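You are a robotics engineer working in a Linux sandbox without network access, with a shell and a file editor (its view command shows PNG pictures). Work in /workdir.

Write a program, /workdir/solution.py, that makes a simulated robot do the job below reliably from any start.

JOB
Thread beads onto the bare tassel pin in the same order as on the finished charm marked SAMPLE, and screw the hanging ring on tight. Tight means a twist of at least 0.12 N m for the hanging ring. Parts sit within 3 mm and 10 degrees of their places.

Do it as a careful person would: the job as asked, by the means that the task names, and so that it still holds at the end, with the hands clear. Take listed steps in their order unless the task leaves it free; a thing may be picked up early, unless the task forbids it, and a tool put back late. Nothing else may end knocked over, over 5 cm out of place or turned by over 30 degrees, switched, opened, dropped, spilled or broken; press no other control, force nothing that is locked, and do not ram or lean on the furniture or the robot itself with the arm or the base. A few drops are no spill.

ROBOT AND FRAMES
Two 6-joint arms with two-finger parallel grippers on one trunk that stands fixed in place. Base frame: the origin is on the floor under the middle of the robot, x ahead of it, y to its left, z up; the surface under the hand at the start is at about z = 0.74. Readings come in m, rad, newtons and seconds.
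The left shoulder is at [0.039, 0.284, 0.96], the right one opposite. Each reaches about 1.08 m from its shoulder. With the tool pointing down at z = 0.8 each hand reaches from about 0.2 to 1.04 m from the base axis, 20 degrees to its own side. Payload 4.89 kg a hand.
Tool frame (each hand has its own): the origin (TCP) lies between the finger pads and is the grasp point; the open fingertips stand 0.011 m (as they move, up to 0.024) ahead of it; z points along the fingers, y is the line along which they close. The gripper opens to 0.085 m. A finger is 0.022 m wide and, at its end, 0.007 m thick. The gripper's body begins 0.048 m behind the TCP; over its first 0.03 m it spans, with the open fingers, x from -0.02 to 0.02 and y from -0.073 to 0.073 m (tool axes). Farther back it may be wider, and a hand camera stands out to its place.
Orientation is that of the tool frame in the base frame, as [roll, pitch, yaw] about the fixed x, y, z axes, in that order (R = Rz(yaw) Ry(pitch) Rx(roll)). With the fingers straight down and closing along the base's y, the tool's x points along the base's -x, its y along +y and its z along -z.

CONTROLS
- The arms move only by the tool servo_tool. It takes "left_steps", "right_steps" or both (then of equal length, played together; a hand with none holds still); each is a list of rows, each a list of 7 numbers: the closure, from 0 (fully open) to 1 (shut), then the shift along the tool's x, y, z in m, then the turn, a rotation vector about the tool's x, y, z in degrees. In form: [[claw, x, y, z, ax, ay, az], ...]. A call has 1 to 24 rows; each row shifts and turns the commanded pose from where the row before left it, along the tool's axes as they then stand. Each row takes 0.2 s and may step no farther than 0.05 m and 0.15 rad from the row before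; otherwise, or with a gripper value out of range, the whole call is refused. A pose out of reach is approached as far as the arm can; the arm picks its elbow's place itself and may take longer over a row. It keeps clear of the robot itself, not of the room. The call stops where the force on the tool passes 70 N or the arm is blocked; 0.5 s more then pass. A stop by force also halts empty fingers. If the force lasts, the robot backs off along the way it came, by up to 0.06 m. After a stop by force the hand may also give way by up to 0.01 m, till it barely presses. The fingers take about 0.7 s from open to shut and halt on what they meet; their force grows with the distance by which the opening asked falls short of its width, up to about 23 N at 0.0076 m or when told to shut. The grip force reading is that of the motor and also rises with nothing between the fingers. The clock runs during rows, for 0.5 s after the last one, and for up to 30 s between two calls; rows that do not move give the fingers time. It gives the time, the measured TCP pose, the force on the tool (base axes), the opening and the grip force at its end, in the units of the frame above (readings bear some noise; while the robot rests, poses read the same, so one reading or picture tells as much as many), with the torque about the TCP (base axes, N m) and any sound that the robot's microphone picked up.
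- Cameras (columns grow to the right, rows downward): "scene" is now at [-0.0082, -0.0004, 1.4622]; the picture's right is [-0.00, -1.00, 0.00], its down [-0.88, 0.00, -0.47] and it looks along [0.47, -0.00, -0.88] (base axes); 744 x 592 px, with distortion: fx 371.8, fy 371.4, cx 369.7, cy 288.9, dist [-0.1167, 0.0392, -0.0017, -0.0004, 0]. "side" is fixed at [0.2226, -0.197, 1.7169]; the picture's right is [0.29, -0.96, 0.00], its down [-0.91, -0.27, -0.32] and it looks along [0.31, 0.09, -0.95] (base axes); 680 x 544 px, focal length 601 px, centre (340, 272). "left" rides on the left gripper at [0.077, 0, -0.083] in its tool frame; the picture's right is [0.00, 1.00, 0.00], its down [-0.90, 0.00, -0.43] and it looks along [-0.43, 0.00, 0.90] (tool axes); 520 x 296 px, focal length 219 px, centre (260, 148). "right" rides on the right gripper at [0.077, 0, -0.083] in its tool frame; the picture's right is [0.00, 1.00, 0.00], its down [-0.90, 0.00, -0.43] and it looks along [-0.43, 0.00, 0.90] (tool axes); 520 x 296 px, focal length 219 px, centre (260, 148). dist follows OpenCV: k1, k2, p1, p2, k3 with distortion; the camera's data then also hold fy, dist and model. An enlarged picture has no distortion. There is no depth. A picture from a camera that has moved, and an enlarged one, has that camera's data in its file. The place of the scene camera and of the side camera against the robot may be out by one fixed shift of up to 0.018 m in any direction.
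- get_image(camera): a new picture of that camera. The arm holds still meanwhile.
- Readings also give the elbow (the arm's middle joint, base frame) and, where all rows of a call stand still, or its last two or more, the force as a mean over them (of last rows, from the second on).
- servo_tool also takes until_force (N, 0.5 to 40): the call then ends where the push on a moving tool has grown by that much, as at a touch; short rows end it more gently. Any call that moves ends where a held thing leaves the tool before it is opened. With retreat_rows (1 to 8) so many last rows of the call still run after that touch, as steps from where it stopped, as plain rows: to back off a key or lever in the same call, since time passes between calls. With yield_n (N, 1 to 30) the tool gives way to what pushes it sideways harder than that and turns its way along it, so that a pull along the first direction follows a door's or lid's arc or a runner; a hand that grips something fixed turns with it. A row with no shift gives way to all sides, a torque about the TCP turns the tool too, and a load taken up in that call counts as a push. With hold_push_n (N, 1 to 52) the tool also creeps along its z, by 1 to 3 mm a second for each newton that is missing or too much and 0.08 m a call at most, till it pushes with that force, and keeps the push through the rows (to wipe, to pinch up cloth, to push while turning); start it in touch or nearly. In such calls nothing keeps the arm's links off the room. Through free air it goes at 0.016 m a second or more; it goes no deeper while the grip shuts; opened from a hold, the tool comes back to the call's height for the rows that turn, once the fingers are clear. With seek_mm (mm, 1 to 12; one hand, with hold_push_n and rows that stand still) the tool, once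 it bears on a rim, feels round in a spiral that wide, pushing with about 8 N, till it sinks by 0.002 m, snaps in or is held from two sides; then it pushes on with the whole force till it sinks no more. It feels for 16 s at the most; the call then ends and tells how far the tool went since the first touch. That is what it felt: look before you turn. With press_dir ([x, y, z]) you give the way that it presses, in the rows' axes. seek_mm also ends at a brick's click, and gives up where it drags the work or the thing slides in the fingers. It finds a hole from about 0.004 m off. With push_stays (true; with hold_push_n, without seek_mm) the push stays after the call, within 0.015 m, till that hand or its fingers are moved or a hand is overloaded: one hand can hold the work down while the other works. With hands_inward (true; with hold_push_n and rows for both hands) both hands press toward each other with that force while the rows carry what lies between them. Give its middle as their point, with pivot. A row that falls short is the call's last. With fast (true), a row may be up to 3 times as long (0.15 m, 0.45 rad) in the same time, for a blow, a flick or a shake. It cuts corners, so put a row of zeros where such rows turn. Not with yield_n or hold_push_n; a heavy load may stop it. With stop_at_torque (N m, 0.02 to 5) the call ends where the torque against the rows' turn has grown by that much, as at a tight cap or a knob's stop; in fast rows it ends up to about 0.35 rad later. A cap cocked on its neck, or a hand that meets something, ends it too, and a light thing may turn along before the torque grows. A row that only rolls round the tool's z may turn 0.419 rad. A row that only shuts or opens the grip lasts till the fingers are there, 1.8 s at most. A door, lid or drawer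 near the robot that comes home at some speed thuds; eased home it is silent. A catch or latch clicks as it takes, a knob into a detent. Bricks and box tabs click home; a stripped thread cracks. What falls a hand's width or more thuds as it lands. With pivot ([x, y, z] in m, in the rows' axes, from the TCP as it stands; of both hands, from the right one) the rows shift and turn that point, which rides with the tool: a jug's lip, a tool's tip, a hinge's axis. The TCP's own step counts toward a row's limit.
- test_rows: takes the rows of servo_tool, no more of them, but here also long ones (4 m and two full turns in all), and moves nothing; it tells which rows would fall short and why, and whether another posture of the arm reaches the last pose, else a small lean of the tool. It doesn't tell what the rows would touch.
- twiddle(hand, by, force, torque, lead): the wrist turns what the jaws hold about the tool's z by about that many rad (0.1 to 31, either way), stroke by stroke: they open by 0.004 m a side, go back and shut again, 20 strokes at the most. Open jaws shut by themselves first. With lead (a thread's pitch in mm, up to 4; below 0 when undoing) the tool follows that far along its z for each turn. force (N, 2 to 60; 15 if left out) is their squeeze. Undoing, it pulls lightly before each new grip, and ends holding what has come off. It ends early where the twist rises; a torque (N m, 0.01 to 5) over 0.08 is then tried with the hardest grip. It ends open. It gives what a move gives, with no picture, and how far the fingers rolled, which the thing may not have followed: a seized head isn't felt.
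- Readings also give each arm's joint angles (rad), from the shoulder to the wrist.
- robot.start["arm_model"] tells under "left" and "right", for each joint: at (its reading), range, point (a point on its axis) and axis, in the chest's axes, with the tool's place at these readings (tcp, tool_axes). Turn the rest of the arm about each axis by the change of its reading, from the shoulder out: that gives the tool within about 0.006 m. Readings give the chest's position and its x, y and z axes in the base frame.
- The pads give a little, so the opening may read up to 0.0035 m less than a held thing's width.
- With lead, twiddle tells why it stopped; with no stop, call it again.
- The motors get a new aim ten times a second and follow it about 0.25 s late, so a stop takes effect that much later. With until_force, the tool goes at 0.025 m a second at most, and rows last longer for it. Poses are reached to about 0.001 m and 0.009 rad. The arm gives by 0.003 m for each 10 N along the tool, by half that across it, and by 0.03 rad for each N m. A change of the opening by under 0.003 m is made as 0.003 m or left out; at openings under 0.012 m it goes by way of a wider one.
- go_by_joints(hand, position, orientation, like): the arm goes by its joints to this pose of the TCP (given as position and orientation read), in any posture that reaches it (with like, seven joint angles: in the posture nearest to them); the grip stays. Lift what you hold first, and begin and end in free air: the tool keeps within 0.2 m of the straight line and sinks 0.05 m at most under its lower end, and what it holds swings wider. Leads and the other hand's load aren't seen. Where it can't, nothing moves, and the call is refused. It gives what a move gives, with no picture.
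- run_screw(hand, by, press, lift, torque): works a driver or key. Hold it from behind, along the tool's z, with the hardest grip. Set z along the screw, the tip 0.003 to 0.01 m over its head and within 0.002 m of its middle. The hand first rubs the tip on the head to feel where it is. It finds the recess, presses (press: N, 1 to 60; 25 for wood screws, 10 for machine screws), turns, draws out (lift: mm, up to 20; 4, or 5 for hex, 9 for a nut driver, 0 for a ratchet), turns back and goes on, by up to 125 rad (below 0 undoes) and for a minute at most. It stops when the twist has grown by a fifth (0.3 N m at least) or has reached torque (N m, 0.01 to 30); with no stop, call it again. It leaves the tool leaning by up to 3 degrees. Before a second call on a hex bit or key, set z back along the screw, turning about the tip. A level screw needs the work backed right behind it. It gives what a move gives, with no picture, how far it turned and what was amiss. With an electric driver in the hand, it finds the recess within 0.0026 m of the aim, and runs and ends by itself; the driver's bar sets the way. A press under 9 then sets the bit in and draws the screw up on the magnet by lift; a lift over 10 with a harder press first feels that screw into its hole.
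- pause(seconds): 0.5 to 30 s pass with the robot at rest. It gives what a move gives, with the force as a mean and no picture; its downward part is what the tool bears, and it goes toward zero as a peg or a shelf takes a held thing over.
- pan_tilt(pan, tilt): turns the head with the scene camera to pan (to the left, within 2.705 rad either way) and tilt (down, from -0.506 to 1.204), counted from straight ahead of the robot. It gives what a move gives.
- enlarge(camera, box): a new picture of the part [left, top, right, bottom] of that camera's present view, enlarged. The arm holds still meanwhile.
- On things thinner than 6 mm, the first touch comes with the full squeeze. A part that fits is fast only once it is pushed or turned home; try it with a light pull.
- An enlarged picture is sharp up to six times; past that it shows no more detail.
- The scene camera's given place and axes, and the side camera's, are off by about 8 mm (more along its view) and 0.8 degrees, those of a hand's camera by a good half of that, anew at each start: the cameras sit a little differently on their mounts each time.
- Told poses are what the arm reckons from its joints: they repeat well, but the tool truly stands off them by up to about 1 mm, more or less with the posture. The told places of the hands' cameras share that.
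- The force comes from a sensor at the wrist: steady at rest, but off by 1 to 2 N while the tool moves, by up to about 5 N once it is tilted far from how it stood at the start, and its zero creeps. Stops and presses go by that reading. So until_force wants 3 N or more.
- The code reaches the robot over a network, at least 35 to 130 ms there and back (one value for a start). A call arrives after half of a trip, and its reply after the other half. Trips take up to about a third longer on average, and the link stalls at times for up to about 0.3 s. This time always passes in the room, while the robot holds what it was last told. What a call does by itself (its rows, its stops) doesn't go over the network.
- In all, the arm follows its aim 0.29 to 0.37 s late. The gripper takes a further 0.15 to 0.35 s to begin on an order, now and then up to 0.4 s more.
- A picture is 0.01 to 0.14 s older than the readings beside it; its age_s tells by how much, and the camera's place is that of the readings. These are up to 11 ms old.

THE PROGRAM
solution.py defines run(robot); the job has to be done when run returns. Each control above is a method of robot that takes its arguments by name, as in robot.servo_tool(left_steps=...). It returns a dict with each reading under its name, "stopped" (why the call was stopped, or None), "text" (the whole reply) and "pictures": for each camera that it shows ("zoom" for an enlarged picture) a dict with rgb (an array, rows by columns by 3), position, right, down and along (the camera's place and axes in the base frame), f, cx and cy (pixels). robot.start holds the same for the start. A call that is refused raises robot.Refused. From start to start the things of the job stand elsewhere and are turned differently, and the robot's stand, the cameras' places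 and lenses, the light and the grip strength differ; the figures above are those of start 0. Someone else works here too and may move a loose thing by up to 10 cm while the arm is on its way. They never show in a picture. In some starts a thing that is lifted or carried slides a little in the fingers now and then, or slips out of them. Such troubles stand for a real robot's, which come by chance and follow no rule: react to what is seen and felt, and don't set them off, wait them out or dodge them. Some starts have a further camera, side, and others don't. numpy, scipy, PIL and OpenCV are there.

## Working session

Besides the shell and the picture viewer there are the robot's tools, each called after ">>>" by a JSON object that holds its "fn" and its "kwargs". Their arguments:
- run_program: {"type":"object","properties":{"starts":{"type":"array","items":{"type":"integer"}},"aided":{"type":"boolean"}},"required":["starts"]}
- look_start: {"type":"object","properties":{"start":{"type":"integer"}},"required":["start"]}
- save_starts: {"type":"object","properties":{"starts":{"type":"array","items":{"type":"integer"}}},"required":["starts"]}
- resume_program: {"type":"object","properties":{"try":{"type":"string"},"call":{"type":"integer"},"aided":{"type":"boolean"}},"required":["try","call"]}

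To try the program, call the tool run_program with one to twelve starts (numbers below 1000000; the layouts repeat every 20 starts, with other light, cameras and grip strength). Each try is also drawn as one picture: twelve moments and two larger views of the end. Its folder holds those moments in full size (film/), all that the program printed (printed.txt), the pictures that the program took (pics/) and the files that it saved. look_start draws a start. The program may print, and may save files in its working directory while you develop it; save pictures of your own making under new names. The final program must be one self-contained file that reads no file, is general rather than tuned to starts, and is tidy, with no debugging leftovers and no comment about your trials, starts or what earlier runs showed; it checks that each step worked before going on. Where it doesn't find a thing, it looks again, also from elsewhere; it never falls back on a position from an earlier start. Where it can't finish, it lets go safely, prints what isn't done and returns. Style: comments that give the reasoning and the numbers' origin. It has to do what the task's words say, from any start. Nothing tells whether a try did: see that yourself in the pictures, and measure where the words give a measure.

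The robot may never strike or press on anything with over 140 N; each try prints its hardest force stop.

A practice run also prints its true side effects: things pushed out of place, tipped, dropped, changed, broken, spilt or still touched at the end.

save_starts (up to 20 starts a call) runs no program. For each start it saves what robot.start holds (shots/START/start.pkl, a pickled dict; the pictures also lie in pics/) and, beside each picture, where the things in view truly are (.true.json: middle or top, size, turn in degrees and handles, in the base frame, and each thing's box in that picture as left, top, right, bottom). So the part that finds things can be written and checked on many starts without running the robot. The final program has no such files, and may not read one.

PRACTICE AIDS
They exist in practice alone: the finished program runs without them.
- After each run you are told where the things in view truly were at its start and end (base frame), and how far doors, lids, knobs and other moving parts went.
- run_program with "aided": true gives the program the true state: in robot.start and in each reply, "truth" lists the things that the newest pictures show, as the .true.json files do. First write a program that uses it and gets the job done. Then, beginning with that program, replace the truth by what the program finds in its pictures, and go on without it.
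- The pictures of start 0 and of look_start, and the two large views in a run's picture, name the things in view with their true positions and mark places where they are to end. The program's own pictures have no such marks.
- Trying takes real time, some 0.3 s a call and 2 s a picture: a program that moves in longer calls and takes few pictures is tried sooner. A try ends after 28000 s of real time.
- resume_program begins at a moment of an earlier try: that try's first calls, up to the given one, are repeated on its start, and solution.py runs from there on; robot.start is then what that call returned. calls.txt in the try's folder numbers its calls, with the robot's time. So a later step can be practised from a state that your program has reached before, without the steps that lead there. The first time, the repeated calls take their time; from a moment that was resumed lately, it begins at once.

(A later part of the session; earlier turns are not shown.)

```bash
cd /workdir; cat dev/parts/50_scene* dev/parts/60_grips*
```

```text
# ---------------------------------------------------------------- looking round

class Scene:
    """What is known of the workplace, and the looks and free moves that find it out."""

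    PARK = np.array([0, -0.45, 1.35, 0.2, 0, 0])    # a posture high up and drawn back, facing the desk

    def __init__(self, robot):
        self.arms = [Arm(robot, name) for name in ("left", "right")]
        self.ground = [DESK_TOP]    # what things lie on, which the fingertips may come close to
        self.walls = list(TRUNK)
        self.stands, self.tabs = [], []
        self.charms = []            # what stands on them: the sample, then the pin with its beads
        self.things = []            # loose beads and the ring
        self.lost = None            # where one of them last went missing; at first, the pin
        self.pin = self.sample = self.board = None      # poses
        self.cells = self.unseen = None                 # places on the free desk; which are to search

    @property
    def fixtures(self):
        return self.walls + self.stands + self.charms

    def obstacles(self, but=None):
        """Everything that stands on the ground."""
        return self.fixtures + [block for thing in self.things if thing is not but for block in thing.blocks()]

    def floor(self, place):
        """The height of the ground at a place."""
        on_board = self.board and (np.abs((place - self.board[0]) @ self.board[1])[:2] < BOARD[1, :2]).all()
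        return DESK + (BOARD[1, 2] if on_board else 0)

    def other(self, arm):
        return self.arms[arm is self.arms[0]]

    def move(self, arm, pose):
        """Take an arm to a pose through free air. Tells whether there was a way."""
        path = arm.route(self.ground + self.obstacles() + self.other(arm).blocks(), pose)
        if path is None or not arm.able(path):
            return False
        arm.follow(path)
        return True

    def parked(self, arm):
        return length(arm.p - arm.skeleton(self.PARK)[0]) < 0.01

    def park(self, arm, change=0):
        if np.any(change) or not self.parked(arm):
            if not self.move(arm, arm.skeleton(self.PARK + change)[:2]):
                raise Trouble(f"the {arm.name} arm has no clear way back")

    def go(self, arm, pose):
        """The same as move, after the other arm has made room."""
        self.park(self.other(arm))
        return self.move(arm, pose)

    def look(self, target, distance, toward):
        """Bring a hand's camera to see a point, and give that arm; None if neither can."""
        blocks = self.ground + self.obstacles()
        options = [option for arm in self.arms
                   for option in arm.vantages(blocks + self.other(arm).blocks(self.PARK), target, distance, toward)]
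        options.sort(key=lambda option: option[0] + 0.5 * self.parked(option[1]))
        clear = (option for option in options if in_sight(self.stands + self.charms, option[3], target))
        return next((arm for _, arm, pose, _ in islice(clear, 12) if self.go(arm, pose)), None)

    def explore(self):
        """Calibrate the cameras and find the stands from high up, where nothing is in the way.
        What fails is tried again with the arms swung and the hands tipped."""
        views, stands = [], []
        for swung, tipped in ((0, 0), (0, 0.4), (0.4, 0.3), (-0.4, 0.3), (0, -0.3)):
            for arm in self.arms:
                self.park(arm, np.array([swung, 0, 0, tipped, 0, 0]))
            for arm in self.arms:
                if arm.mount is not CAMERA or arm.calibrate():
                    halves = CAMERA[0] + GAZE + np.outer((-0.58, 0.58), Y)
                    views += [arm.view(arm.p + arm.R @ half, 2) for half in halves]
            if len(stands) < 2:
                self.add_stands(views, stands)
            if len(stands) == 2 and all(arm.mount is not CAMERA for arm in self.arms):
                self.set_stands(*(pose for _, pose in sorted(stands, key=lambda stand: stand[0])))
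                return views
        raise Trouble("the stands were not found, or a camera could not be calibrated")

    def add_stands(self, views, stands):
        """Follow up red tassels by close-ups, till there are two stands: (card's lightness, pose)."""
        x, y = grid(np.arange(0.25, 1.15, 0.004), np.arange(-0.8, 0.8, 0.004))
        for t, R in hunt(views, STAND_PROBES, np.c_[x, y, np.full_like(x, DESK)], np.zeros(1), 8):
            for arm in self.arms:
                if len(stands) == 2 or any(length(t - pose[0]) < 0.08 for _, pose in stands):
                    break
                view = arm.view(t + 0.06 * Z, 6)
                place, S, score = settle(view, stand_outline, t, R, 0.02, 90)
                if score > 0.42:    # stands match 0.4 to 0.7, other things under 0.35
                    S = S if dot(S[:, 0], place) > 0 else S @ turn(np.pi * Z)
                    card = place + (LABEL.mean(0) * (1, 1, 0.7) + lattice(2 * MM, 0.008 * X, 0.035 * Y)) @ S.T
                    light = np.percentile(tint(pick(view.rgb, view.project(card)))[:, 2], 80)
                    stands.append((light - ground_light(view), (place, S)))

    def set_stands(self, pin, sample):
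        """Note the stands, and with them the room. The sample's is the one with the white card."""
        self.pin, self.sample, self.lost = pin, sample, pin[0]
        self.walls = TRUNK + [Block(*pin, low, high, 5 * MM) for low, high in ROOM]
        self.stands = stand_blocks(*pin) + stand_blocks(*sample) + [Block(*sample, *LABEL)]
        self.charms = [Block.rod(sample[0] + FOOT * Z, sample[0] + 0.255 * Z, 0.014),
                       Block.rod(pin[0] + FOOT * Z, pin[0] + TIP * Z, 2 * MM)]
        self.tabs = [Block(*pose, *box, 1 * MM) for pose in (pin, sample) for box in (TABS, SCREWS)]
        # A bead may roll up to a wall, so the fingertips may come as close to its foot as to the desk.
        self.ground = [DESK_TOP] + self.tabs + [Block(*pin, low - Z, high) for low, high in ROOM[:2]]
        x, y = grid(*(np.arange(low + 0.012, high - 0.012, 0.01) for low, high in FREE.T))
        cells = pin[0] + np.c_[x, y, np.full_like(x, 0.01)] @ pin[1].T
        self.cells = cells[self.open_ground(cells)]
        self.unseen = np.ones(len(self.cells), bool)

    def open_ground(self, places):
        """Whether a loose thing could lie at these places."""
        flat = ((places - self.pin[0]) @ self.pin[1])[..., :2]
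        inside = ((flat > FREE[0] + 0.005) & (flat < FREE[1] - 0.005)).all(-1)
        return inside & (nearest(self.stands + self.tabs, places - 0.008 * Z) > 0.004)

    def fronts(self, stand):
        """Look at what is on a stand, from the front and then from either side: the arm each time."""
        for side in (0, -0.7, 0.7, -1.5, 1.5):
            arm = self.look(stand[0] + stand[1] @ (-0.03, 0, 0.18), 0.3, stand[1] @ (-1, side, 0.7))
            if arm:
                yield arm

    def refit(self, arm, stand):
        """A stand's pose as an arm sees it from close by, or None."""
        t, R, score = settle(arm.view(stand[0] + 0.06 * Z, 2.5), stand_outline, *stand, 0.01)
        return (t, R) if score > 0.35 else None

    def find_board(self, views):
        """Find the bead board, since what lies on it stands higher and its edge is in the way."""
        while True:
            t, R = hunt(views, BOARD_PROBES, self.cells[::2] - 0.01 * Z, np.arange(0, 90, 6) * DEG, 1)[0]
            arm = self.look(t, 0.42, Z)
            if arm:
                t, R, score = settle(arm.view(t, 1.8), board_outline, t, R, 0.02)
                if score > 0.55:
                    self.board = t, R
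                    self.ground.append(Block(t, R, *BOARD + [(-MM, -MM, 0), (MM, MM, 0)]))
                    self.forget()
                    self.scan(arm, t, 1.8)
                    return
            if not self.unseen.any():
                return
            views = views + self.search(Z)

    def scan(self, arm, target, zoom):
        """Bring the list of loose things up to date from a picture, with a close-up of each change."""
        view = arm.view(target, zoom)

        def shows(places):
            """Seen from more than 45 degrees aside, a bead no longer makes a compact spot."""
            return (view.inside(view.project(places), 12) & (unit(view.eye - places)[..., 2] > 0.7)
                    & in_sight(self.fixtures, view.eye, places) & arm.sees((places - arm.p) @ arm.R))

        def spot(thing):
            return view.at_height(view.project(thing.middle), DESK + 0.01)

        places = [place for place in spots(view) if self.open_ground(place) and shows(place)]
        for thing in list(self.things):
            if shows(thing.middle) and all(length(place - spot(thing)) > 0.012 for place in places):
                self.examine(arm, thing.middle)
        for place in places:
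            if all(length(place - spot(thing)) > 0.016 for thing in self.things):
                self.examine(arm, place)
        self.unseen &= ~shows(self.cells)
        return view

    def examine(self, arm, place):
        """Note what a close-up shows at a place, and give it. A thing found well off that place
        is believed only if it is found again."""
        for _ in range(2):
            self.remove(place)
            view = arm.close_up(place)
            thing = identify(view, place, self.floor(place))
            if thing is None or length(view.project(thing.middle) - view.project(place)) < 30:  # 7 mm
                break
            place = thing.middle
        if thing:
            self.remove(thing.middle)
            self.things.append(thing)
        return thing

    def remove(self, place):
        self.things = [thing for thing in self.things if length((thing.middle - place)[:2]) > 0.012]

    def doubt(self, place):
        """Something went missing near a place, so the search starts over from there."""
        self.lost, self.unseen[:] = place * (1, 1, 0) + DESK * Z, True

    def forget(self):
        """Look at everything afresh."""
        self.things = []
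        self.doubt(self.lost)

    def revisit(self, place):
        """Look again, from above, at a place and what is round it."""
        self.doubt(place)
        arm = self.look(place, 0.3, Z)
        if arm:
            self.scan(arm, place, 2)
            self.examine(arm, place)

    def search(self, toward):
        """Scan the part of the desk with the most unseen ground, the more so near a loss."""
        cells = self.cells[self.unseen]
        some = cells[::1 + len(cells) // 300]
        gain = (length(some[:, None] - cells) < 0.14).sum(1) / (1 + (length(some - self.lost) / 0.15) ** 2)
        target = some[gain.argmax()]
        self.unseen &= length(self.cells - target) > 0.03
        arm = self.look(target, 0.42, toward)
        return [self.scan(arm, target, 2)] if arm else []

    def find(self, kind):
        """The things of a kind. If none is known, the desk is searched from above, and then
        all over again from other sides."""
        for x, y in ((0, 0), (-0.5, 0), (0, -0.5), (0, 0.5)):
            while self.unseen.any() and not any(thing.kind is kind for thing in self.things):
                self.search(self.pin[1] @ (x, y, 1))
            found = [thing for thing in self.things if thing.kind is kind]
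            if found:
                return found
            self.forget()
        raise Hopeless(f"no {kind.name} was found on the desk")


# ---------------------------------------------------------------- choosing a grip

APPROACH = 0.045    # the fingers stop this far before a thing for a last look
TOUCH = 4           # N that count as a touch; the moving sensor is off by up to 2 N


@dataclass(eq=False)
class Grip:
    """A way to take a thing."""
    thing: Thing
    arm: Arm
    p: np.ndarray
    R: np.ndarray
    way: np.ndarray     # the direction from which the hand comes
    widths: tuple       # the least and the most that the thing may measure between the pads
    opening: float      # of the fingers before that
    hold: float         # how far inside the pads' edges they meet it
    cost: float
    detour: bool = False    # it is no good for the pin, but will do to move the thing

    def before(self, distance=APPROACH):
        return self.p + distance * self.way, self.R

    def like(self, other):
        return (self.arm is other.arm and length(self.before()[0] - other.before()[0]) < 0.018
                and angle(self.R.T @ other.R) < 22 * DEG)


def pinches(thing):
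    """Where fingers that close level can take a thing: a point, the least and the most width there,
    the best yaw of the line of closing, and by how many degrees that may be off."""
    kind, (_, flat, axis) = thing.kind, thing.R.T
    width, height, along, across = kind.width, kind.height, bearing(axis), bearing(axis) + np.pi / 2
    if thing.fallen:    # where the loop joins the cap, or by the cap's foot
        return [(thing.t + 8.5 * MM * axis, (width, kind.SPAN), across, 5),
                (thing.t - 3 * MM * axis, (width, width), across, 5)]
    if kind is RING:    # by the cap, with the loop's flat along the pads
        return [(thing.t, (width, width), bearing(flat), 15)]
    if abs(axis[2]) > 0.9:
        return [(thing.t, (width, width), across, 90 if abs(axis[2]) > 0.99 else 15)]
    return [(thing.t, (width, width), across, 5),
            (thing.t, (height, width), along, 75) if kind.round else (thing.t, (height, height), along, 5)]


def placings(point, width, opening, yaw, pitch, ground):
    """Tool poses for closing on a point, and how far that lies inside the pads' edges.

    The tool may lean about the line of closing. It goes as deep as the ground lets it, which
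    for a leaning tool and a flat bead leaves just the pads' lower corner."""
    y = heading(yaw)
    z = turn(pitch[:, None] * y) @ -Z
    R = np.stack([np.cross(y, z), y, z], -1)
    aside, depth = grid(np.array([0, -3, 3, -6, 6, -8, 8]) * MM, np.array([8, 6, 4.9, 4.2, 3.4, 3, 2.5, 2]) * MM)
    p = point - np.c_[aside, 0 * aside, fingertip(width) - depth] @ R.swapaxes(1, 2)
    out = np.array([width, opening, opening + 15 * MM]) / 2
    tips = np.stack(grid(np.linspace(-0.011, 0.011, 9), np.r_[out, -out], [fingertip(width)]), -1) @ R.swapaxes(1, 2)
    clear = np.stack([nearest(ground, p[:, [i]] + tips).min(1) for i in range(len(depth))], 1) > 0.9 * MM
    hold = clear * (np.minimum(depth, 0.011 - np.abs(aside)) - 0.01 * np.abs(aside))
    best, some = hold.argmax(1), clear.any(1)
    return p[np.arange(len(p)), best][some], R[some], hold.max(1)[some]


def grips(scene, arm, thing, step, spread):
    """The grips that an arm can make on a thing, every step degrees, with the fingers opened by
    spread more than its width. The hand comes along its fingers, or from straight above if that
    leaves more room.

    Each term of their cost is about 1 where it starts to matter: little room, a lean, a slight
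    hold, a camera that would see the thing at a flat angle and so misjudge where it is over the pin
    (or on the desk, if it is the fallen ring), and a long way."""
    obstacles, up = scene.obstacles(but=thing), Z if thing.fallen else thing.R[:, 2]
    for point, (least, width), best, slack in pinches(thing):
        off, pitch = grid(np.arange(0, 360, step), np.arange(-60, 61, step * 2 / 3) * DEG)
        keep = np.abs((off + 90) % 180 - 90) <= slack
        p, R, hold = placings(point, width, width + spread, best + off[keep] * DEG, pitch[keep], scene.ground)
        along, above = (np.min([arm.room(obstacles, p + distance * way, R, width + spread)
                                for distance in np.linspace(0, APPROACH, 4)], 0) for way in (-R[..., 2], Z))
        upward = (along < 0.012) & (above > along)
        room, way = np.where(upward, above, along), np.where(upward[:, None], Z, -R[..., 2])
        able = (room > 2 * MM) & (arm.room(scene.ground, p, R, width) > 0.5 * MM)
        lean = np.arccos(np.clip(-R[:, 2, 2], -1, 1))
        sight = np.arccos(np.abs(unit(p + R @ CAMERA[0] - thing.t) @ up))
        cost = (np.maximum(0.012 - room, 0) / 0.004 + lean / (20 * DEG) + np.maximum(0.004 - hold, 0) / 0.002
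                + np.maximum(sight - 55 * DEG, 0) / (10 * DEG) + 0.4 * arm.travel(p, R) + 0.4 * scene.parked(arm))
        for i in np.flatnonzero(able):
            yield Grip(thing, arm, p[i], R[i], way[i], (least, width), width + spread, hold[i], cost[i])


def pushes(scene, arm, thing):
    """The ways in which an arm's shut fingers can slide a thing by 5 cm over free ground, as
    (cost, arm, pose, shift). The room that the thing gains counts against their cost."""
    obstacles, floor, R = scene.obstacles(but=thing), scene.floor(thing.t), leanings()
    edges = [block for block in scene.ground if block.centre[2] > floor]
    points, radii = thing.balls()
    tips = np.stack(grid((-0.011, 0.011), (-0.0075, 0.0075), [fingertip(0)]), -1) @ R.swapaxes(1, 2)
    for way in heading(np.arange(0, 360, 15) * DEG):
        shift = 0.05 * way
        free = (nearest(obstacles + edges, points + np.linspace(0, shift, 6)[:, None]) - radii).min(1)
        if free.min() < min(free[0], 0) - 2 * MM or not scene.open_ground(thing.middle + shift):
            continue
        # The tips start 4 mm behind the thing, and low, or they may ride up on it. Where need be, they
        # go to one side or high enough to clear the board.
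        behind = ((thing.middle - points) @ way + radii).max() + 4 * MM + ((tips - tips.mean(1)[:, None]) @ way).max(1)
        for aside, high in np.array([(0, 2.5), (-6, 2.5), (6, 2.5), (0, 7), (-6, 7), (6, 7)]) * MM:
            p = thing.middle - tips.mean(1) - behind[:, None] * way + aside * np.cross(Z, way)
            p[:, 2] = floor + high - tips[..., 2].min(1)
            room = np.min([arm.room(obstacles, p + step, R, 0) for step in (APPROACH * Z, 0, shift / 2, shift)], 0)
            able = (room > 2 * MM) & (np.min([arm.room(scene.ground, p + step, R, 0) for step in (0, shift)], 0) > 0)
            cost = (np.maximum(0.012 - room, 0) / 0.004 + 4 * length(R[..., 2] + Z) + (abs(aside) + high) / 0.003
                    - min(free[-1], 0.05) / 0.01)
            yield from ((cost[i], arm, (p[i], R[i]), shift) for i in np.flatnonzero(able))
            if able.any():
                break


def in_hand(thing, p, R):
    """A thing in the frame of a tool pose. A bead may go on either way up, so the end that
    faces the camera is called its top."""
    t, S = (thing.t - p) @ R, R.T @ thing.R
    if thing.kind is not RING and dot(S[:, 2], CAMERA[0] - t) < 0:
        S = S @ turn(np.pi * X)
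    return Thing(thing.kind, t, S)


def all_round(R):
    """An orientation turned about the vertical, clockwise in steps of 15 degrees."""
    return turn(np.outer(np.arange(0, 360, 15) * DEG, -Z)) @ R


def uprights(held, tilt=0):
    """The tool orientations that hold a thing upright, or tilted so that the hand leans less."""
    up = turn(tilt * unit(np.cross(Z, held.R[:, 2]))) @ held.R[:, 2]
    return all_round(turn(np.pi * Y) @ swing(up, -Z))


def overhang(held, R, gap):
    """How far the fingertips reach below a held thing, in a tool orientation."""
    corners = np.array([(x, 0, fingertip(gap)) for x in (-0.011, 0.011)])
    return ((held.t + held.kind.cloud @ held.R.T) @ R[2]).min() - (corners @ R[2]).min()
```

```bash
cd /workdir; sed -n 1,240p dev/parts/70_job*
```

```text
# ---------------------------------------------------------------- the job

HOVER = 0.028       # a bead this far over the tip doesn't hide it from the camera
SEAT = 3.4 * MM     # the ring comes to rest on the thread this far below the tip
PITCH = 1 * MM      # of the thread
TILT = 18 * DEG     # from this tilt the ring rights itself; by its centre of mass it topples from 37
TIGHT = 0.2         # N m aimed at: well over the 0.12 asked for, and the sensor's noise is 0.01


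class Job:
    def __init__(self, robot):
        self.scene = Scene(robot)
        self.mishaps = Trouble, robot.Refused
        self.order = None       # the sample's beads from the bottom up
        self.count = 0          # how many of them are on the pin
        self.tip = None         # the pin's tip; the pin is loose in its socket, so it wanders
        self.loop = None        # the yaw of the ring's flat side, once the ring is on the pin
        self.sunk = 0           # how far it has been screwed down
        self.tight = False
        self.failed = []        # grips that did not work
        self.misses = 0         # how often in a row no grip was found or got

    # ------------------------------------------------------------ the whole

    def do(self):
        """Look round, then take one step after another. After a mishap the hands are emptied
        and the job goes on from wherever it then stands."""
        views = self.scene.explore()
        self.study_pin()
        self.study_sample()
        self.scene.find_board(views)
        tries = Counter()
        while self.undone():
            tries[len(self.undone())] += 1
            if max(tries.values()) > 15:
                raise Hopeless("fifteen tries at one step have failed")
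            try:
                self.let_go()
                if self.count < len(self.order):
                    self.thread_bead()
                elif self.loop is None:
                    self.seat_ring()
                else:
                    self.screw()
            except Hopeless:
                raise
            except self.mishaps as mishap:
                print(f"Trying again: {mishap}.")

    def undone(self):
        if self.order is None:
            return ["reading the sample", "threading the beads", "screwing on the ring"]
        return ([f"threading the {kind.name} bead" for kind in self.order[self.count:]]
                + ["putting the ring on"] * (self.loop is None) + ["screwing the ring tight"] * (not self.tight))

    # ------------------------------------------------------------ the stands

    def study_pin(self):
        scene = self.scene
        for arm in scene.fronts(scene.pin):
            pose = scene.refit(arm, scene.pin)
            if pose:
                self.tip, score = find_tip(arm.close_up(pose[0] + TIP * Z), pose[0] + TIP * Z, TIP - FOOT, 0.006)
                if score > 0.5:
                    return scene.set_stands(pose, scene.sample)
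        raise Trouble("the bare pin was not found on its stand")

    def readings(self, stand):
        """The beads on a stand, as read from one side after another, with its pose as seen."""
        for arm in self.scene.fronts(stand):
            pose = self.scene.refit(arm, stand)
            if pose:
                yield read_stack(arm.view(pose[0] + 0.18 * Z, 2.5), pose[0] + FOOT * Z), pose

    def study_sample(self):
        """Read the order. It is believed when two sides agree and the beads fill the pin."""
        earlier = []
        for stack, pose in self.readings(self.scene.sample):
            if stack in earlier and FOOT + sum(kind.height for kind in stack) > TIP - 0.012:
                self.order = stack
                print("The sample, from the bottom:", ", ".join(kind.name for kind in stack))
                return self.scene.set_stands(self.scene.pin, pose)
            earlier.append(stack)
        raise Trouble("the sample could not be read")

    def recount(self):
        """Read the pin from the side. A reading that differs from the count needs a second one."""
        earlier = [self.order[:self.count]]
        for stack, _ in self.readings(self.scene.pin):
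            if stack in earlier and stack == self.order[:len(stack)]:
                return self.set_count(len(stack))
            earlier.append(stack)
        raise Hopeless("the beads on the pin do not match the sample")

    @property
    def top(self):
        """The height on which the next bead comes to rest."""
        return DESK + FOOT + sum(kind.height for kind in self.order[:self.count])

    def set_count(self, count):
        """Note how many beads are on the pin, and shape that obstacle to suit."""
        self.count, foot = count, np.r_[self.tip[:2], DESK + FOOT]
        charm = [Block.rod(foot, self.tip, 2 * MM)]
        for kind in self.order[:count]:
            charm.append(Block(foot, np.eye(3), (-kind.width / 2, -kind.width / 2, 0),
                               (kind.width / 2, kind.width / 2, kind.height)))
            foot = foot + kind.height * Z
        if self.loop is not None:
            charm += Thing(RING, self.tip + (RING.height / 2 - SEAT) * Z, np.eye(3)).blocks()
        self.scene.charms[1:] = charm

    # ------------------------------------------------------------ picking up

    def pin_turns(self, arm, held, opening):
        """The orientations in which an arm can put a held thing on the pin, the best first."""
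        R, scene = uprights(held), self.scene
        if abs(held.R[1, 2]) > 0.18 or self.tip[2] - SEAT - overhang(held, R[0], opening) < self.top:
            return []   # it sits askew between the pads, or they would meet the beads too soon
        p = self.tip + held.kind.height / 2 * Z - R @ held.t
        blocks = scene.walls + scene.stands + scene.charms[:1]
        room = np.min([arm.room(blocks, p + rise * Z, R, opening) for rise in (-0.01, HOVER)], 0)
        if held.kind is RING:   # it may have to be turned back by two steps
            room = np.min([np.roll(room, steps) for steps in range(3)], 0)
        cost = arm.travel(p, R) + np.maximum(0.04 - room, 0) / 0.01
        return [R[i] for i in np.argsort(cost) if room[i] > 0.01]

    def plans(self, things, arms, like=None):
        """Grips on one of some things, the best first. Where room is short, a finer search with
        narrower fingers follows. Last come grips that don't lead to the pin; they serve to move
        the thing to a better place."""
        detours, counts = [], {}

        def ways_on(grip):
            held = in_hand(grip.thing, grip.p, grip.R)
            if grip.thing.fallen:   # its way leads over standing it up; at the desk the hand can lean by 50 degrees
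                R = uprights(held, TILT)[0]
                return 8 * (-R[2, 2] > np.cos(50 * DEG) and overhang(held, R, grip.widths[0]) < 0)
            key = grip.arm, *held.t.round(3), *held.R[:, 2].round(2)    # many grips hold it alike
            if key not in counts:
                counts[key] = len(self.pin_turns(grip.arm, held, grip.opening))
            return counts[key]

        def cost(grip):
            """With few ways onto the pin, a slight slide in the fingers would leave none."""
            return grip.cost + 0.6 * max(8 - ways_on(grip), 0) + 2 * sum(map(grip.like, self.failed))

        for step, spread in ((15, 12 * MM), (5, 7 * MM)):
            options = sorted((grip for thing in things for arm in arms for grip in grips(self.scene, arm, thing, step, spread)
                              if like is None or grip.like(like)), key=cost)
            yield from filter(ways_on, options)
            detours += [replace(grip, detour=True) for grip in options if not ways_on(grip)]
        yield from detours

    def reach_for(self, kind):
        """Bring an open hand just before a thing of a kind, and settle the grip by a close look.
        The thing may have been moved meanwhile, and so may its neighbours."""
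        scene = self.scene
        if self.misses >= 2:
            self.misses = 0
            self.nudge(scene.find(kind)[0])
        things = scene.find(kind)
        for _ in range(3):
            for plan in islice(self.plans(things, scene.arms), 30):
                plan.arm.fingers(plan.opening)
                if scene.go(plan.arm, plan.before()):
                    break
            else:
                self.misses += 1
                scene.revisit(things[0].middle)
                raise Trouble(f"no grip reaches the {kind.name} where it lay")
            place = plan.thing.middle
            scene.scan(plan.arm, place, 1)
            seen = scene.examine(plan.arm, place)
            if not seen or seen.kind is not kind:
                self.failed.append(plan)    # so that the next look comes from another side
                scene.doubt(place)
                raise Trouble(f"the {kind.name} was not seen where it had been")
            things = [seen]
            grip = next(self.plans(things, [plan.arm], plan), None)
            if grip and (plan.detour or not grip.detour):
                return grip
        raise Trouble(f"no steady grip was found for the {kind.name}")

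    def nudge(self, thing):
        """Slide a thing that is hard to grip to a freer place, with the shut fingers."""
        options = [push for arm in self.scene.arms for push in pushes(self.scene, arm, thing)]
        for _, arm, (p, R), shift in sorted(options, key=lambda push: push[0])[:150:5]:
            arm.fingers(0)
            if self.scene.go(arm, (p + APPROACH * Z, R)):
                if not arm.straight(p, step=0.003, until_force=TOUCH):
                    arm.straight(p + shift, step=0.002, until_force=TOUCH)
                    arm.straight(arm.p - shift / 4, step=0.003)     # or the rising tips might lift it
                arm.straight(arm.p + APPROACH * Z, step=0.01)
                return self.scene.revisit(thing.middle)

    def pick_up(self, kind):
        """Lift a thing of a kind, and give the arm that holds it."""
        grip = self.reach_for(kind)
        arm = grip.arm
        arm.fingers(grip.opening)
        arm.straight(*grip.before())
        if not arm.straight(*grip.before(0.008), step=0.005, until_force=TOUCH):
            arm.straight(*grip.before(0), step=0.002, until_force=TOUCH)
        there = length(arm.p - grip.p) < 0.0025
        if there:
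            if grip.hold < 0.0035:      # every millimetre counts, so the tips go right down to the ground
                arm.straight(arm.p - 0.002 * Z, step=0.001, until_force=TOUCH)
            arm.fingers(0)
            arm.held, arm.grip = in_hand(grip.thing, *arm.pose), grip
        # The pads give, so the gap reads up to 3.5 mm less than the width.
        held = there and grip.widths[0] - 4 * MM < arm.gap < grip.widths[1] + 2 * MM
        if not (held and (grip.thing.fallen or self.inspect(arm, np.cross(arm.R[:, 1], Z)))):
            self.failed.append(grip)
            self.misses += 1
            arm.held = None
            arm.fingers(grip.opening)
            arm.straight(*grip.before(), step=0.01)
            raise Trouble(f"the fingers {'got no proper hold of' if there else 'touched something before'} the {kind.name}")
        self.misses = 0
        self.scene.things.remove(grip.thing)
        arm.straight(*grip.before(), step=0.008)
        return arm

    @staticmethod
    def inspect(arm, way):
        """See where the held thing sits in the fingers, given the way in which it may have slid.
        Tells whether it was made out; true fits match 0.5 or better."""
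        view = arm.view(arm.p + arm.R @ arm.held.middle, 2 if arm.held.kind is RING else 3)
        held, score = find_held(view.within(*arm.pose), arm.held, arm.gap, way @ arm.R)
        if score > 0.4:
            arm.held = held
        return score > 0.4

    # ------------------------------------------------------------ putting down

    def let_go(self):
        """Empty the hands after a mishap. What slipped out over the pin may have fallen onto it."""
        for arm in self.scene.arms:
```

```bash
cd /workdir; sed -n 241,480p dev/parts/70_job*
```

```text
            if not arm.held:
                continue
            held, at_pin = arm.held, length((arm.p + arm.R @ arm.held.t - self.tip)[:2]) < 0.012
            arm.fingers(0)
            if arm.gap < (6 if at_pin else 2) * MM:     # they have shut on the pin or on nothing
                arm.held = None
                arm.fingers(arm.grip.opening)
                self.scene.doubt(arm.p)
            if at_pin:
                self.lift_off(arm, self.entered(arm, held))
            if arm.held:
                self.failed.append(arm.grip)
                self.set_down(arm)
            elif at_pin and held.kind is RING:
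                self.loop = bearing(arm.R @ held.R[:, 1])    # the fingers will feel whether it is there
                self.set_count(self.count)
            elif at_pin:
                self.recount()

    def set_down(self, arm):
        """Put the held thing on free desk before the pin: so that it comes to stand, or else as it was
        found, but with its top to the front, from where a leaning hand can take it."""
        scene, held, opening = self.scene, arm.held, arm.grip.opening
        free = nearest(scene.obstacles() + scene.ground[1:], scene.cells)
        cost = length(scene.cells - scene.pin[0] + 0.12 * scene.pin[1][:, 0]) + 10 * np.maximum(0.05 - free, 0)
        for R in (uprights(held), uprights(held, TILT), all_round(arm.grip.R)):
            height = 2 * MM - (held.kind.cloud @ (R[0] @ held.R)[2]).min()
            for place in scene.cells[np.argsort(cost)[:300:8]]:
                p = np.r_[place[:2], DESK + height] - R @ held.t
                able = (arm.room(scene.obstacles(), p, R, opening, held) > 0.015) & (arm.room(scene.ground, p, R) > 0)
                best = np.argmin(np.where(able, arm.travel(p, R) + 3 * R @ held.R[:, 2] @ scene.pin[1][:, 0], np.inf))
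                if not able[best] or not scene.go(arm, (p[best] + 0.07 * Z, R[best])):
                    continue
                scene.scan(arm, place, 1)
                if arm.room(scene.obstacles(), p, R, opening, held)[best] > 0.015:
                    arm.straight(p[best] - 0.008 * Z, step=0.002, until_force=TOUCH)
                    scene.things.append(Thing(held.kind, arm.p + arm.R @ held.t, arm.R @ held.R))
                    arm.held = None
                    arm.fingers(opening)
                    return arm.straight(arm.p + APPROACH * Z, step=0.01)
        raise Hopeless(f"there is no place to put down the {held.kind.name}")

    # ------------------------------------------------------------ threading

    def sight_pin(self, arm, attempt):
        """Carry the held thing over the pin, or as far beside it as it takes to see the tip at a
        slant. The same camera then measures both, so that its own errors cancel. Each attempt
        comes from another side. Tells whether the tip was seen."""
        shifts = lattice(0.01, 0.08 * X, 0.08 * Y)
        shifts = shifts[np.argsort(length(shifts))]
        turns = self.pin_turns(arm, arm.held, arm.grip.opening)[::3]
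        for R in turns[attempt:] + turns[:attempt]:
            p = self.tip + (HOVER + arm.held.kind.height / 2) * Z + shifts - R @ arm.held.t
            good = arm.sees((self.tip - p) @ R) & (unit(p + R @ CAMERA[0] - self.tip)[:, 2] < np.cos(20 * DEG))
            if good.any() and self.scene.go(arm, (p[good.argmax()], R)):
                tip, score = find_tip(arm.view(self.tip, 5), self.tip, self.tip[2] - self.top, 0.006)
                if score > 0.4:
                    self.tip = tip
                    self.set_count(self.count)
                    return True
        return False

    def over_tip(self, arm, height):
        """The pose that holds the thing upright with its underside at a height over the tip."""
        R = swing(arm.R @ arm.held.R[:, 2], Z) @ arm.R
        return self.tip + (height + arm.held.kind.height / 2) * Z - R @ arm.held.t, R

    def line_up(self, arm):
        """Hold the thing over the tip. It may slide in the fingers at any time, so the last word
        goes to a picture taken there. Tells whether that agreed with what was thought."""
        for _ in range(4):
            before = arm.held
            if not self.scene.move(arm, self.over_tip(arm, 0.014)) or not self.inspect(arm, Z):
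                return False
            if length(arm.held.t - before.t) < 1 * MM and arm.held.R[:, 2] @ before.R[:, 2] > np.cos(4 * DEG):
                return True
        return False

    def entered(self, arm, held):
        """How far a held thing's underside is below the tip."""
        return self.tip[2] - (arm.p + arm.R @ held.t)[2] + held.kind.height / 2

    @staticmethod
    def lift_off(arm, entered):
        """Rise clear of the tip. If the ring has caught the thread, it would take the pin along,
        so it is turned back first."""
        if arm.held and arm.held.kind is RING and entered > -0.006:
            back, middle = turn(30 * DEG * Z), arm.p + arm.R @ arm.held.t
            arm.straight(middle + back @ (arm.p - middle), back @ arm.R)
        arm.straight(arm.p + max(HOVER + entered, 0) * Z, step=0.01)

    def put_on(self, arm, enough):
        """Lower the held thing by 8 mm over the tip, or till it meets something. If that comes
        before it has gone on far enough, lift it and measure afresh."""
        for attempt in range(4):
            if not (self.sight_pin(arm, attempt) and self.line_up(arm)):
                continue
            arm.straight(*self.over_tip(arm, -0.008), step=0.0015, until_force=TOUCH)
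            entered = self.entered(arm, arm.held)
            if entered > enough:
                return
            # The picture told the ray on which the thing lies. On a steep ray the touch tells
            # where; on a flat one, places ever farther to either side are tried.
            ray = unit(arm.held.t - arm.mount[0])
            slope = arm.R[2] @ ray
            along = np.clip(entered, -0.006, 0.006) / slope if slope < -0.5 else (-1) ** attempt * (attempt + 1) * 2 * MM
            self.lift_off(arm, entered)
            arm.held.t = arm.held.t + along * ray
        raise Trouble(f"the {arm.held.kind.name} could not be put over the tip as it was held")

    def release(self, arm):
        """Leave the held thing on the pin, and rise clear of it."""
        above = arm.p + (0.035 + self.entered(arm, arm.held)) * Z
        arm.held = None
        arm.fingers(arm.grip.opening)
        arm.straight(above, step=0.015)

    def thread_bead(self):
        """Put on the next bead, and lead it down as far as the hand can go before letting it slide."""
        scene, kind, before = self.scene, self.order[self.count], self.count
        arm = self.pick_up(kind)
        self.put_on(arm, 0.005)
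        down = arm.p - np.outer(np.arange(0, self.tip[2] - self.top - self.entered(arm, arm.held) - MM, MM), Z)
        turns = np.broadcast_to(arm.R, (len(down), 3, 3))
        room = np.min([arm.room(scene.obstacles(), down, turns, gap) for gap in (arm.gap, arm.grip.opening)], 0)
        clear = np.r_[room[1:] > 1.5 * MM, False].argmin()
        if clear:
            arm.straight(down[clear], step=0.005, until_force=TOUCH)
        self.release(arm)

        place = np.r_[self.tip[:2], self.top + kind.height / 2]
        seen = identify(arm.close_up(place), place, self.top, [kind])
        self.set_count(before + 1)
        if not seen or length(seen.t - place) > 0.004:
            self.recount()
        if self.count <= before:
            scene.doubt(self.tip)
            raise Trouble(f"the {kind.name} did not stay on the pin")

    # ------------------------------------------------------------ the ring

    def seat_ring(self):
        """Check the beads once more, and set the ring on the tip, where it stays by itself. A fallen
        ring is first stood up, since its hole has only 1.5 mm to spare and needs the sure grip on the cap."""
        self.recount()
        if self.count < len(self.order):
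            return
        arm = self.pick_up(RING)
        if arm.grip.thing.fallen:
            return self.set_down(arm)
        self.put_on(arm, SEAT / 2)
        self.loop = bearing(arm.R @ arm.held.R[:, 1])
        self.release(arm)
        self.set_count(self.count)

    def screw(self):
        """Turn the ring home by half turns. It is held by the flat of its loop, as its cap would
        slip at 0.12 N m; the fingertips reach 7 mm below the loop's middle."""
        opening, thread = RING.SPAN + 12 * MM, self.tip[2] - SEAT - self.top
        hub = self.tip + (RING.height / 2 - SEAT + RING.RISE - 7 * MM + fingertip(2 * RING.WIRE)) * Z
        arm, start = self.screw_start(hub, opening)

        def roll():
            """The hand's clockwise turn from the start, from -45 to 315 degrees."""
            return (bearing(start[:, 1]) - bearing(arm.R[:, 1]) + np.pi / 4) % (2 * np.pi) - np.pi / 4

        def spin(goal, place, **options):
            """Turn the hand about the vertical to a roll, on its way to a place."""
            share = np.linspace(0, 1, 60)[:, None]
            path = arm.p + share * (place - arm.p), turn(share * (roll() - goal) * Z) @ arm.R
            return arm.follow(path, spin=0.135, **options)

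        def twist(goal, **options):
            """Turn the ring and follow its thread. The hand's place is not corrected while it
            holds what is fixed, as that would build up a push."""
            before = roll()
            stopped = spin(goal, arm.p - (goal - before) / (2 * np.pi) * PITCH * Z, **options)
            self.loop = bearing(arm.R[:, 1])
            self.sunk += (roll() - before) / (2 * np.pi) * PITCH
            return stopped

        spin((bearing(start[:, 1]) - self.loop) % np.pi, arm.p)
        try:
            if arm.straight(hub - min(self.sunk, thread) * Z, step=0.004, until_force=TOUCH):
                raise Trouble("the fingers touched something before the ring's loop")
            while True:
                zero = arm.torque[2]
                arm.fingers(0)
                if arm.gap < RING.WIRE:
                    self.loop, self.sunk = None, 0
                    self.scene.doubt(self.tip)
                    raise Trouble("the ring is not on the pin")
                # The stop comes late, so it is set low and the rest is done by small steps.
                if twist(max(np.pi, roll() + 5 * DEG), stop_at_torque=0.06):
                    while roll() < 215 * DEG and arm.torque[2] - zero < TIGHT:
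                        twist(roll() + 3 * DEG)
                if arm.torque[2] - zero >= TIGHT or self.sunk > 2 * thread:
                    break
                arm.fingers(opening)
                spin(roll() - np.pi, hub - min(self.sunk, thread) * Z)
            print(f"The ring took {self.sunk / PITCH:.1f} turns, and a twist of {arm.torque[2] - zero:.2f} N m.")
            if not 0.6 * thread < self.sunk < 2 * thread:
                raise Hopeless("the ring has not come down tight on the beads")
            self.tight = True
        finally:
            arm.fingers(opening)
            arm.straight(arm.p + APPROACH * Z, step=0.01)

    def screw_start(self, hub, opening):
        """Bring a hand over the ring, pointing down and free to turn on by 225 degrees. Gives the
        arm and its orientation."""
        scene, R = self.scene, all_round(turn(np.pi * Y))
        for arm in sorted(scene.arms, key=scene.parked):
            blocks = scene.walls + scene.stands + scene.charms[:1]
            room = np.min([arm.room(blocks, np.tile(hub + rise * Z, (len(R), 1)), R, opening) for rise in (0, APPROACH)], 0)
            room = np.min([np.roll(room, -steps) for steps in range(16)], 0)
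            for best in np.argsort(arm.travel(hub, R) - 100 * np.minimum(room, 0.03)):
                if room[best] > 0.005:
                    arm.fingers(opening)
                    if scene.go(arm, (hub + APPROACH * Z, R[best])):
                        return arm, R[best]
        raise Trouble("neither hand can turn the ring")


def run(robot):
    job = Job(robot)
    for step in (job.do, job.let_go, *(partial(job.scene.park, arm) for arm in job.scene.arms)):
        try:
            step()
        except job.mishaps as mishap:
            print(f"Stopped: {mishap}.")
    print("Not done: " + "; ".join(job.undone()) + "." if job.undone() else "Done.")
```

```bash
cd /workdir; ls runs/032_start149; cat runs/032_start149/printed.txt | head -80; wc -l runs/032_start149/trace.txt; cat dev/build.py; cat dev/see.py
```

```text
calls.txt
film
film.png
log.pkl
pics
printed.txt
solution.py
trace.txt
The sample, from the bottom: gold spacer, red barrel, long amber, black disc, rose quartz, white disc, green jade, gold spacer
ros [tilt 0 lean 0 gap 24] OK
ros [tilt 49 lean 0 gap 23] OK
ros [tilt 51 lean 0 gap 22] OK
red [tilt 1 lean 0 gap 19] OK
red [tilt 87 lean 20 gap 19] OK
red [tilt 84 lean 33 gap 19] OK
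lon [tilt 0 lean 10 gap 25] OK
lon <the fingers got no proper hold> <the fingers got no proper hold> [tilt 86 lean 20 gap 25] OK
lon [tilt 84 lean 30 gap 25] OK
gre [tilt 0 lean 0 gap 18] OK
gre [tilt 0 lean 0 gap 18] OK
gre <the green jade was not seen> <the green jade was not seen> <the green jade was not seen> <the green jade was not seen> <the green jade was not seen> <the green jade was not seen> <the green jade was not seen> <the green jade was not seen>
whi [tilt 0 lean 0 gap 21] OK
whi <the white disc was not seen> [tilt 0 lean 0 gap 22] OK
gol [tilt 0 lean 0 gap 18] OK
gol [tilt 0 lean 0 gap 18] OK
Not done: threading the gold spacer bead; threading the red barrel bead; threading the long amber bead; threading the black disc bead; threading the rose quartz bead; threading the white disc bead; threading the green jade bead; threading the gold spacer bead; putting the ring on; screwing the ring tight.
calls 671 pics 265 real 980 sim 929
421 runs/032_start149/trace.txt
"""no arg: core.py only; 'trace': solution.py with the dev trace; 'fault EXPR': with injected drops; 'final': clean solution.py"""
import glob,sys
src=''.join(open(f).read() for f in sorted(glob.glob('/workdir/dev/parts/*.py')))
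open('/workdir/dev/core.py','w').write(src)
if sys.argv[1:]==['final']: open('/workdir/solution.py','w').write(src)
if sys.argv[1:]==['trace']: open('/workdir/solution.py','w').write(src+open('/workdir/dev/trace.py').read())
if sys.argv[1:2]==['fault']: open('/workdir/solution.py','w').write(src+open('/workdir/dev/trace.py').read()+open('/workdir/dev/fault.py').read().replace('__PLAN__','lambda r: '+sys.argv[2]))
if sys.argv[1:2]==['drill']: open('/workdir/solution.py','w').write(src+open('/workdir/dev/trace.py').read()+open('/workdir/dev/drill.py').read().replace('__PLAN__',sys.argv[2]))
"""see.py run:n ... -> v.png of these pictures with a fresh identify"""
import sys; sys.path.insert(0,'/workdir/dev')
from sets import *; from common import tile
ims=[]
for a in sys.argv[1:]:
    run,n=a.split(':'); L=pickle.load(open(f'/workdir/runs/{run}/log.pkl','rb'))
    q=[e for e in L if e['tag']=='view' and e['n']==int(n)][0]; v=vw(q)
    im=cv2.resize(v.rgb[:,:,::-1],None,fx=2,fy=2,interpolation=cv2.INTER_CUBIC)
    if q['point'][2]<.78:
        r=identify(v,q['point'],DESK)
        if r: draw(v,r.kind.outline,r.t,r.R,2,im); a+=' '+r.kind.name+str(thing_tint(v,r).round(2))
    cv2.circle(im,tuple((v.project(q['point'])*2).astype(int)),4,(0,0,255),-1)
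    im=cv2.resize(im,(520,296),interpolation=cv2.INTER_AREA); cv2.putText(im,a,(3,12),0,.45,(0,255,0)); ims.append(im)
cv2.imwrite('/workdir/dev/v.png',tile(ims,3))
```

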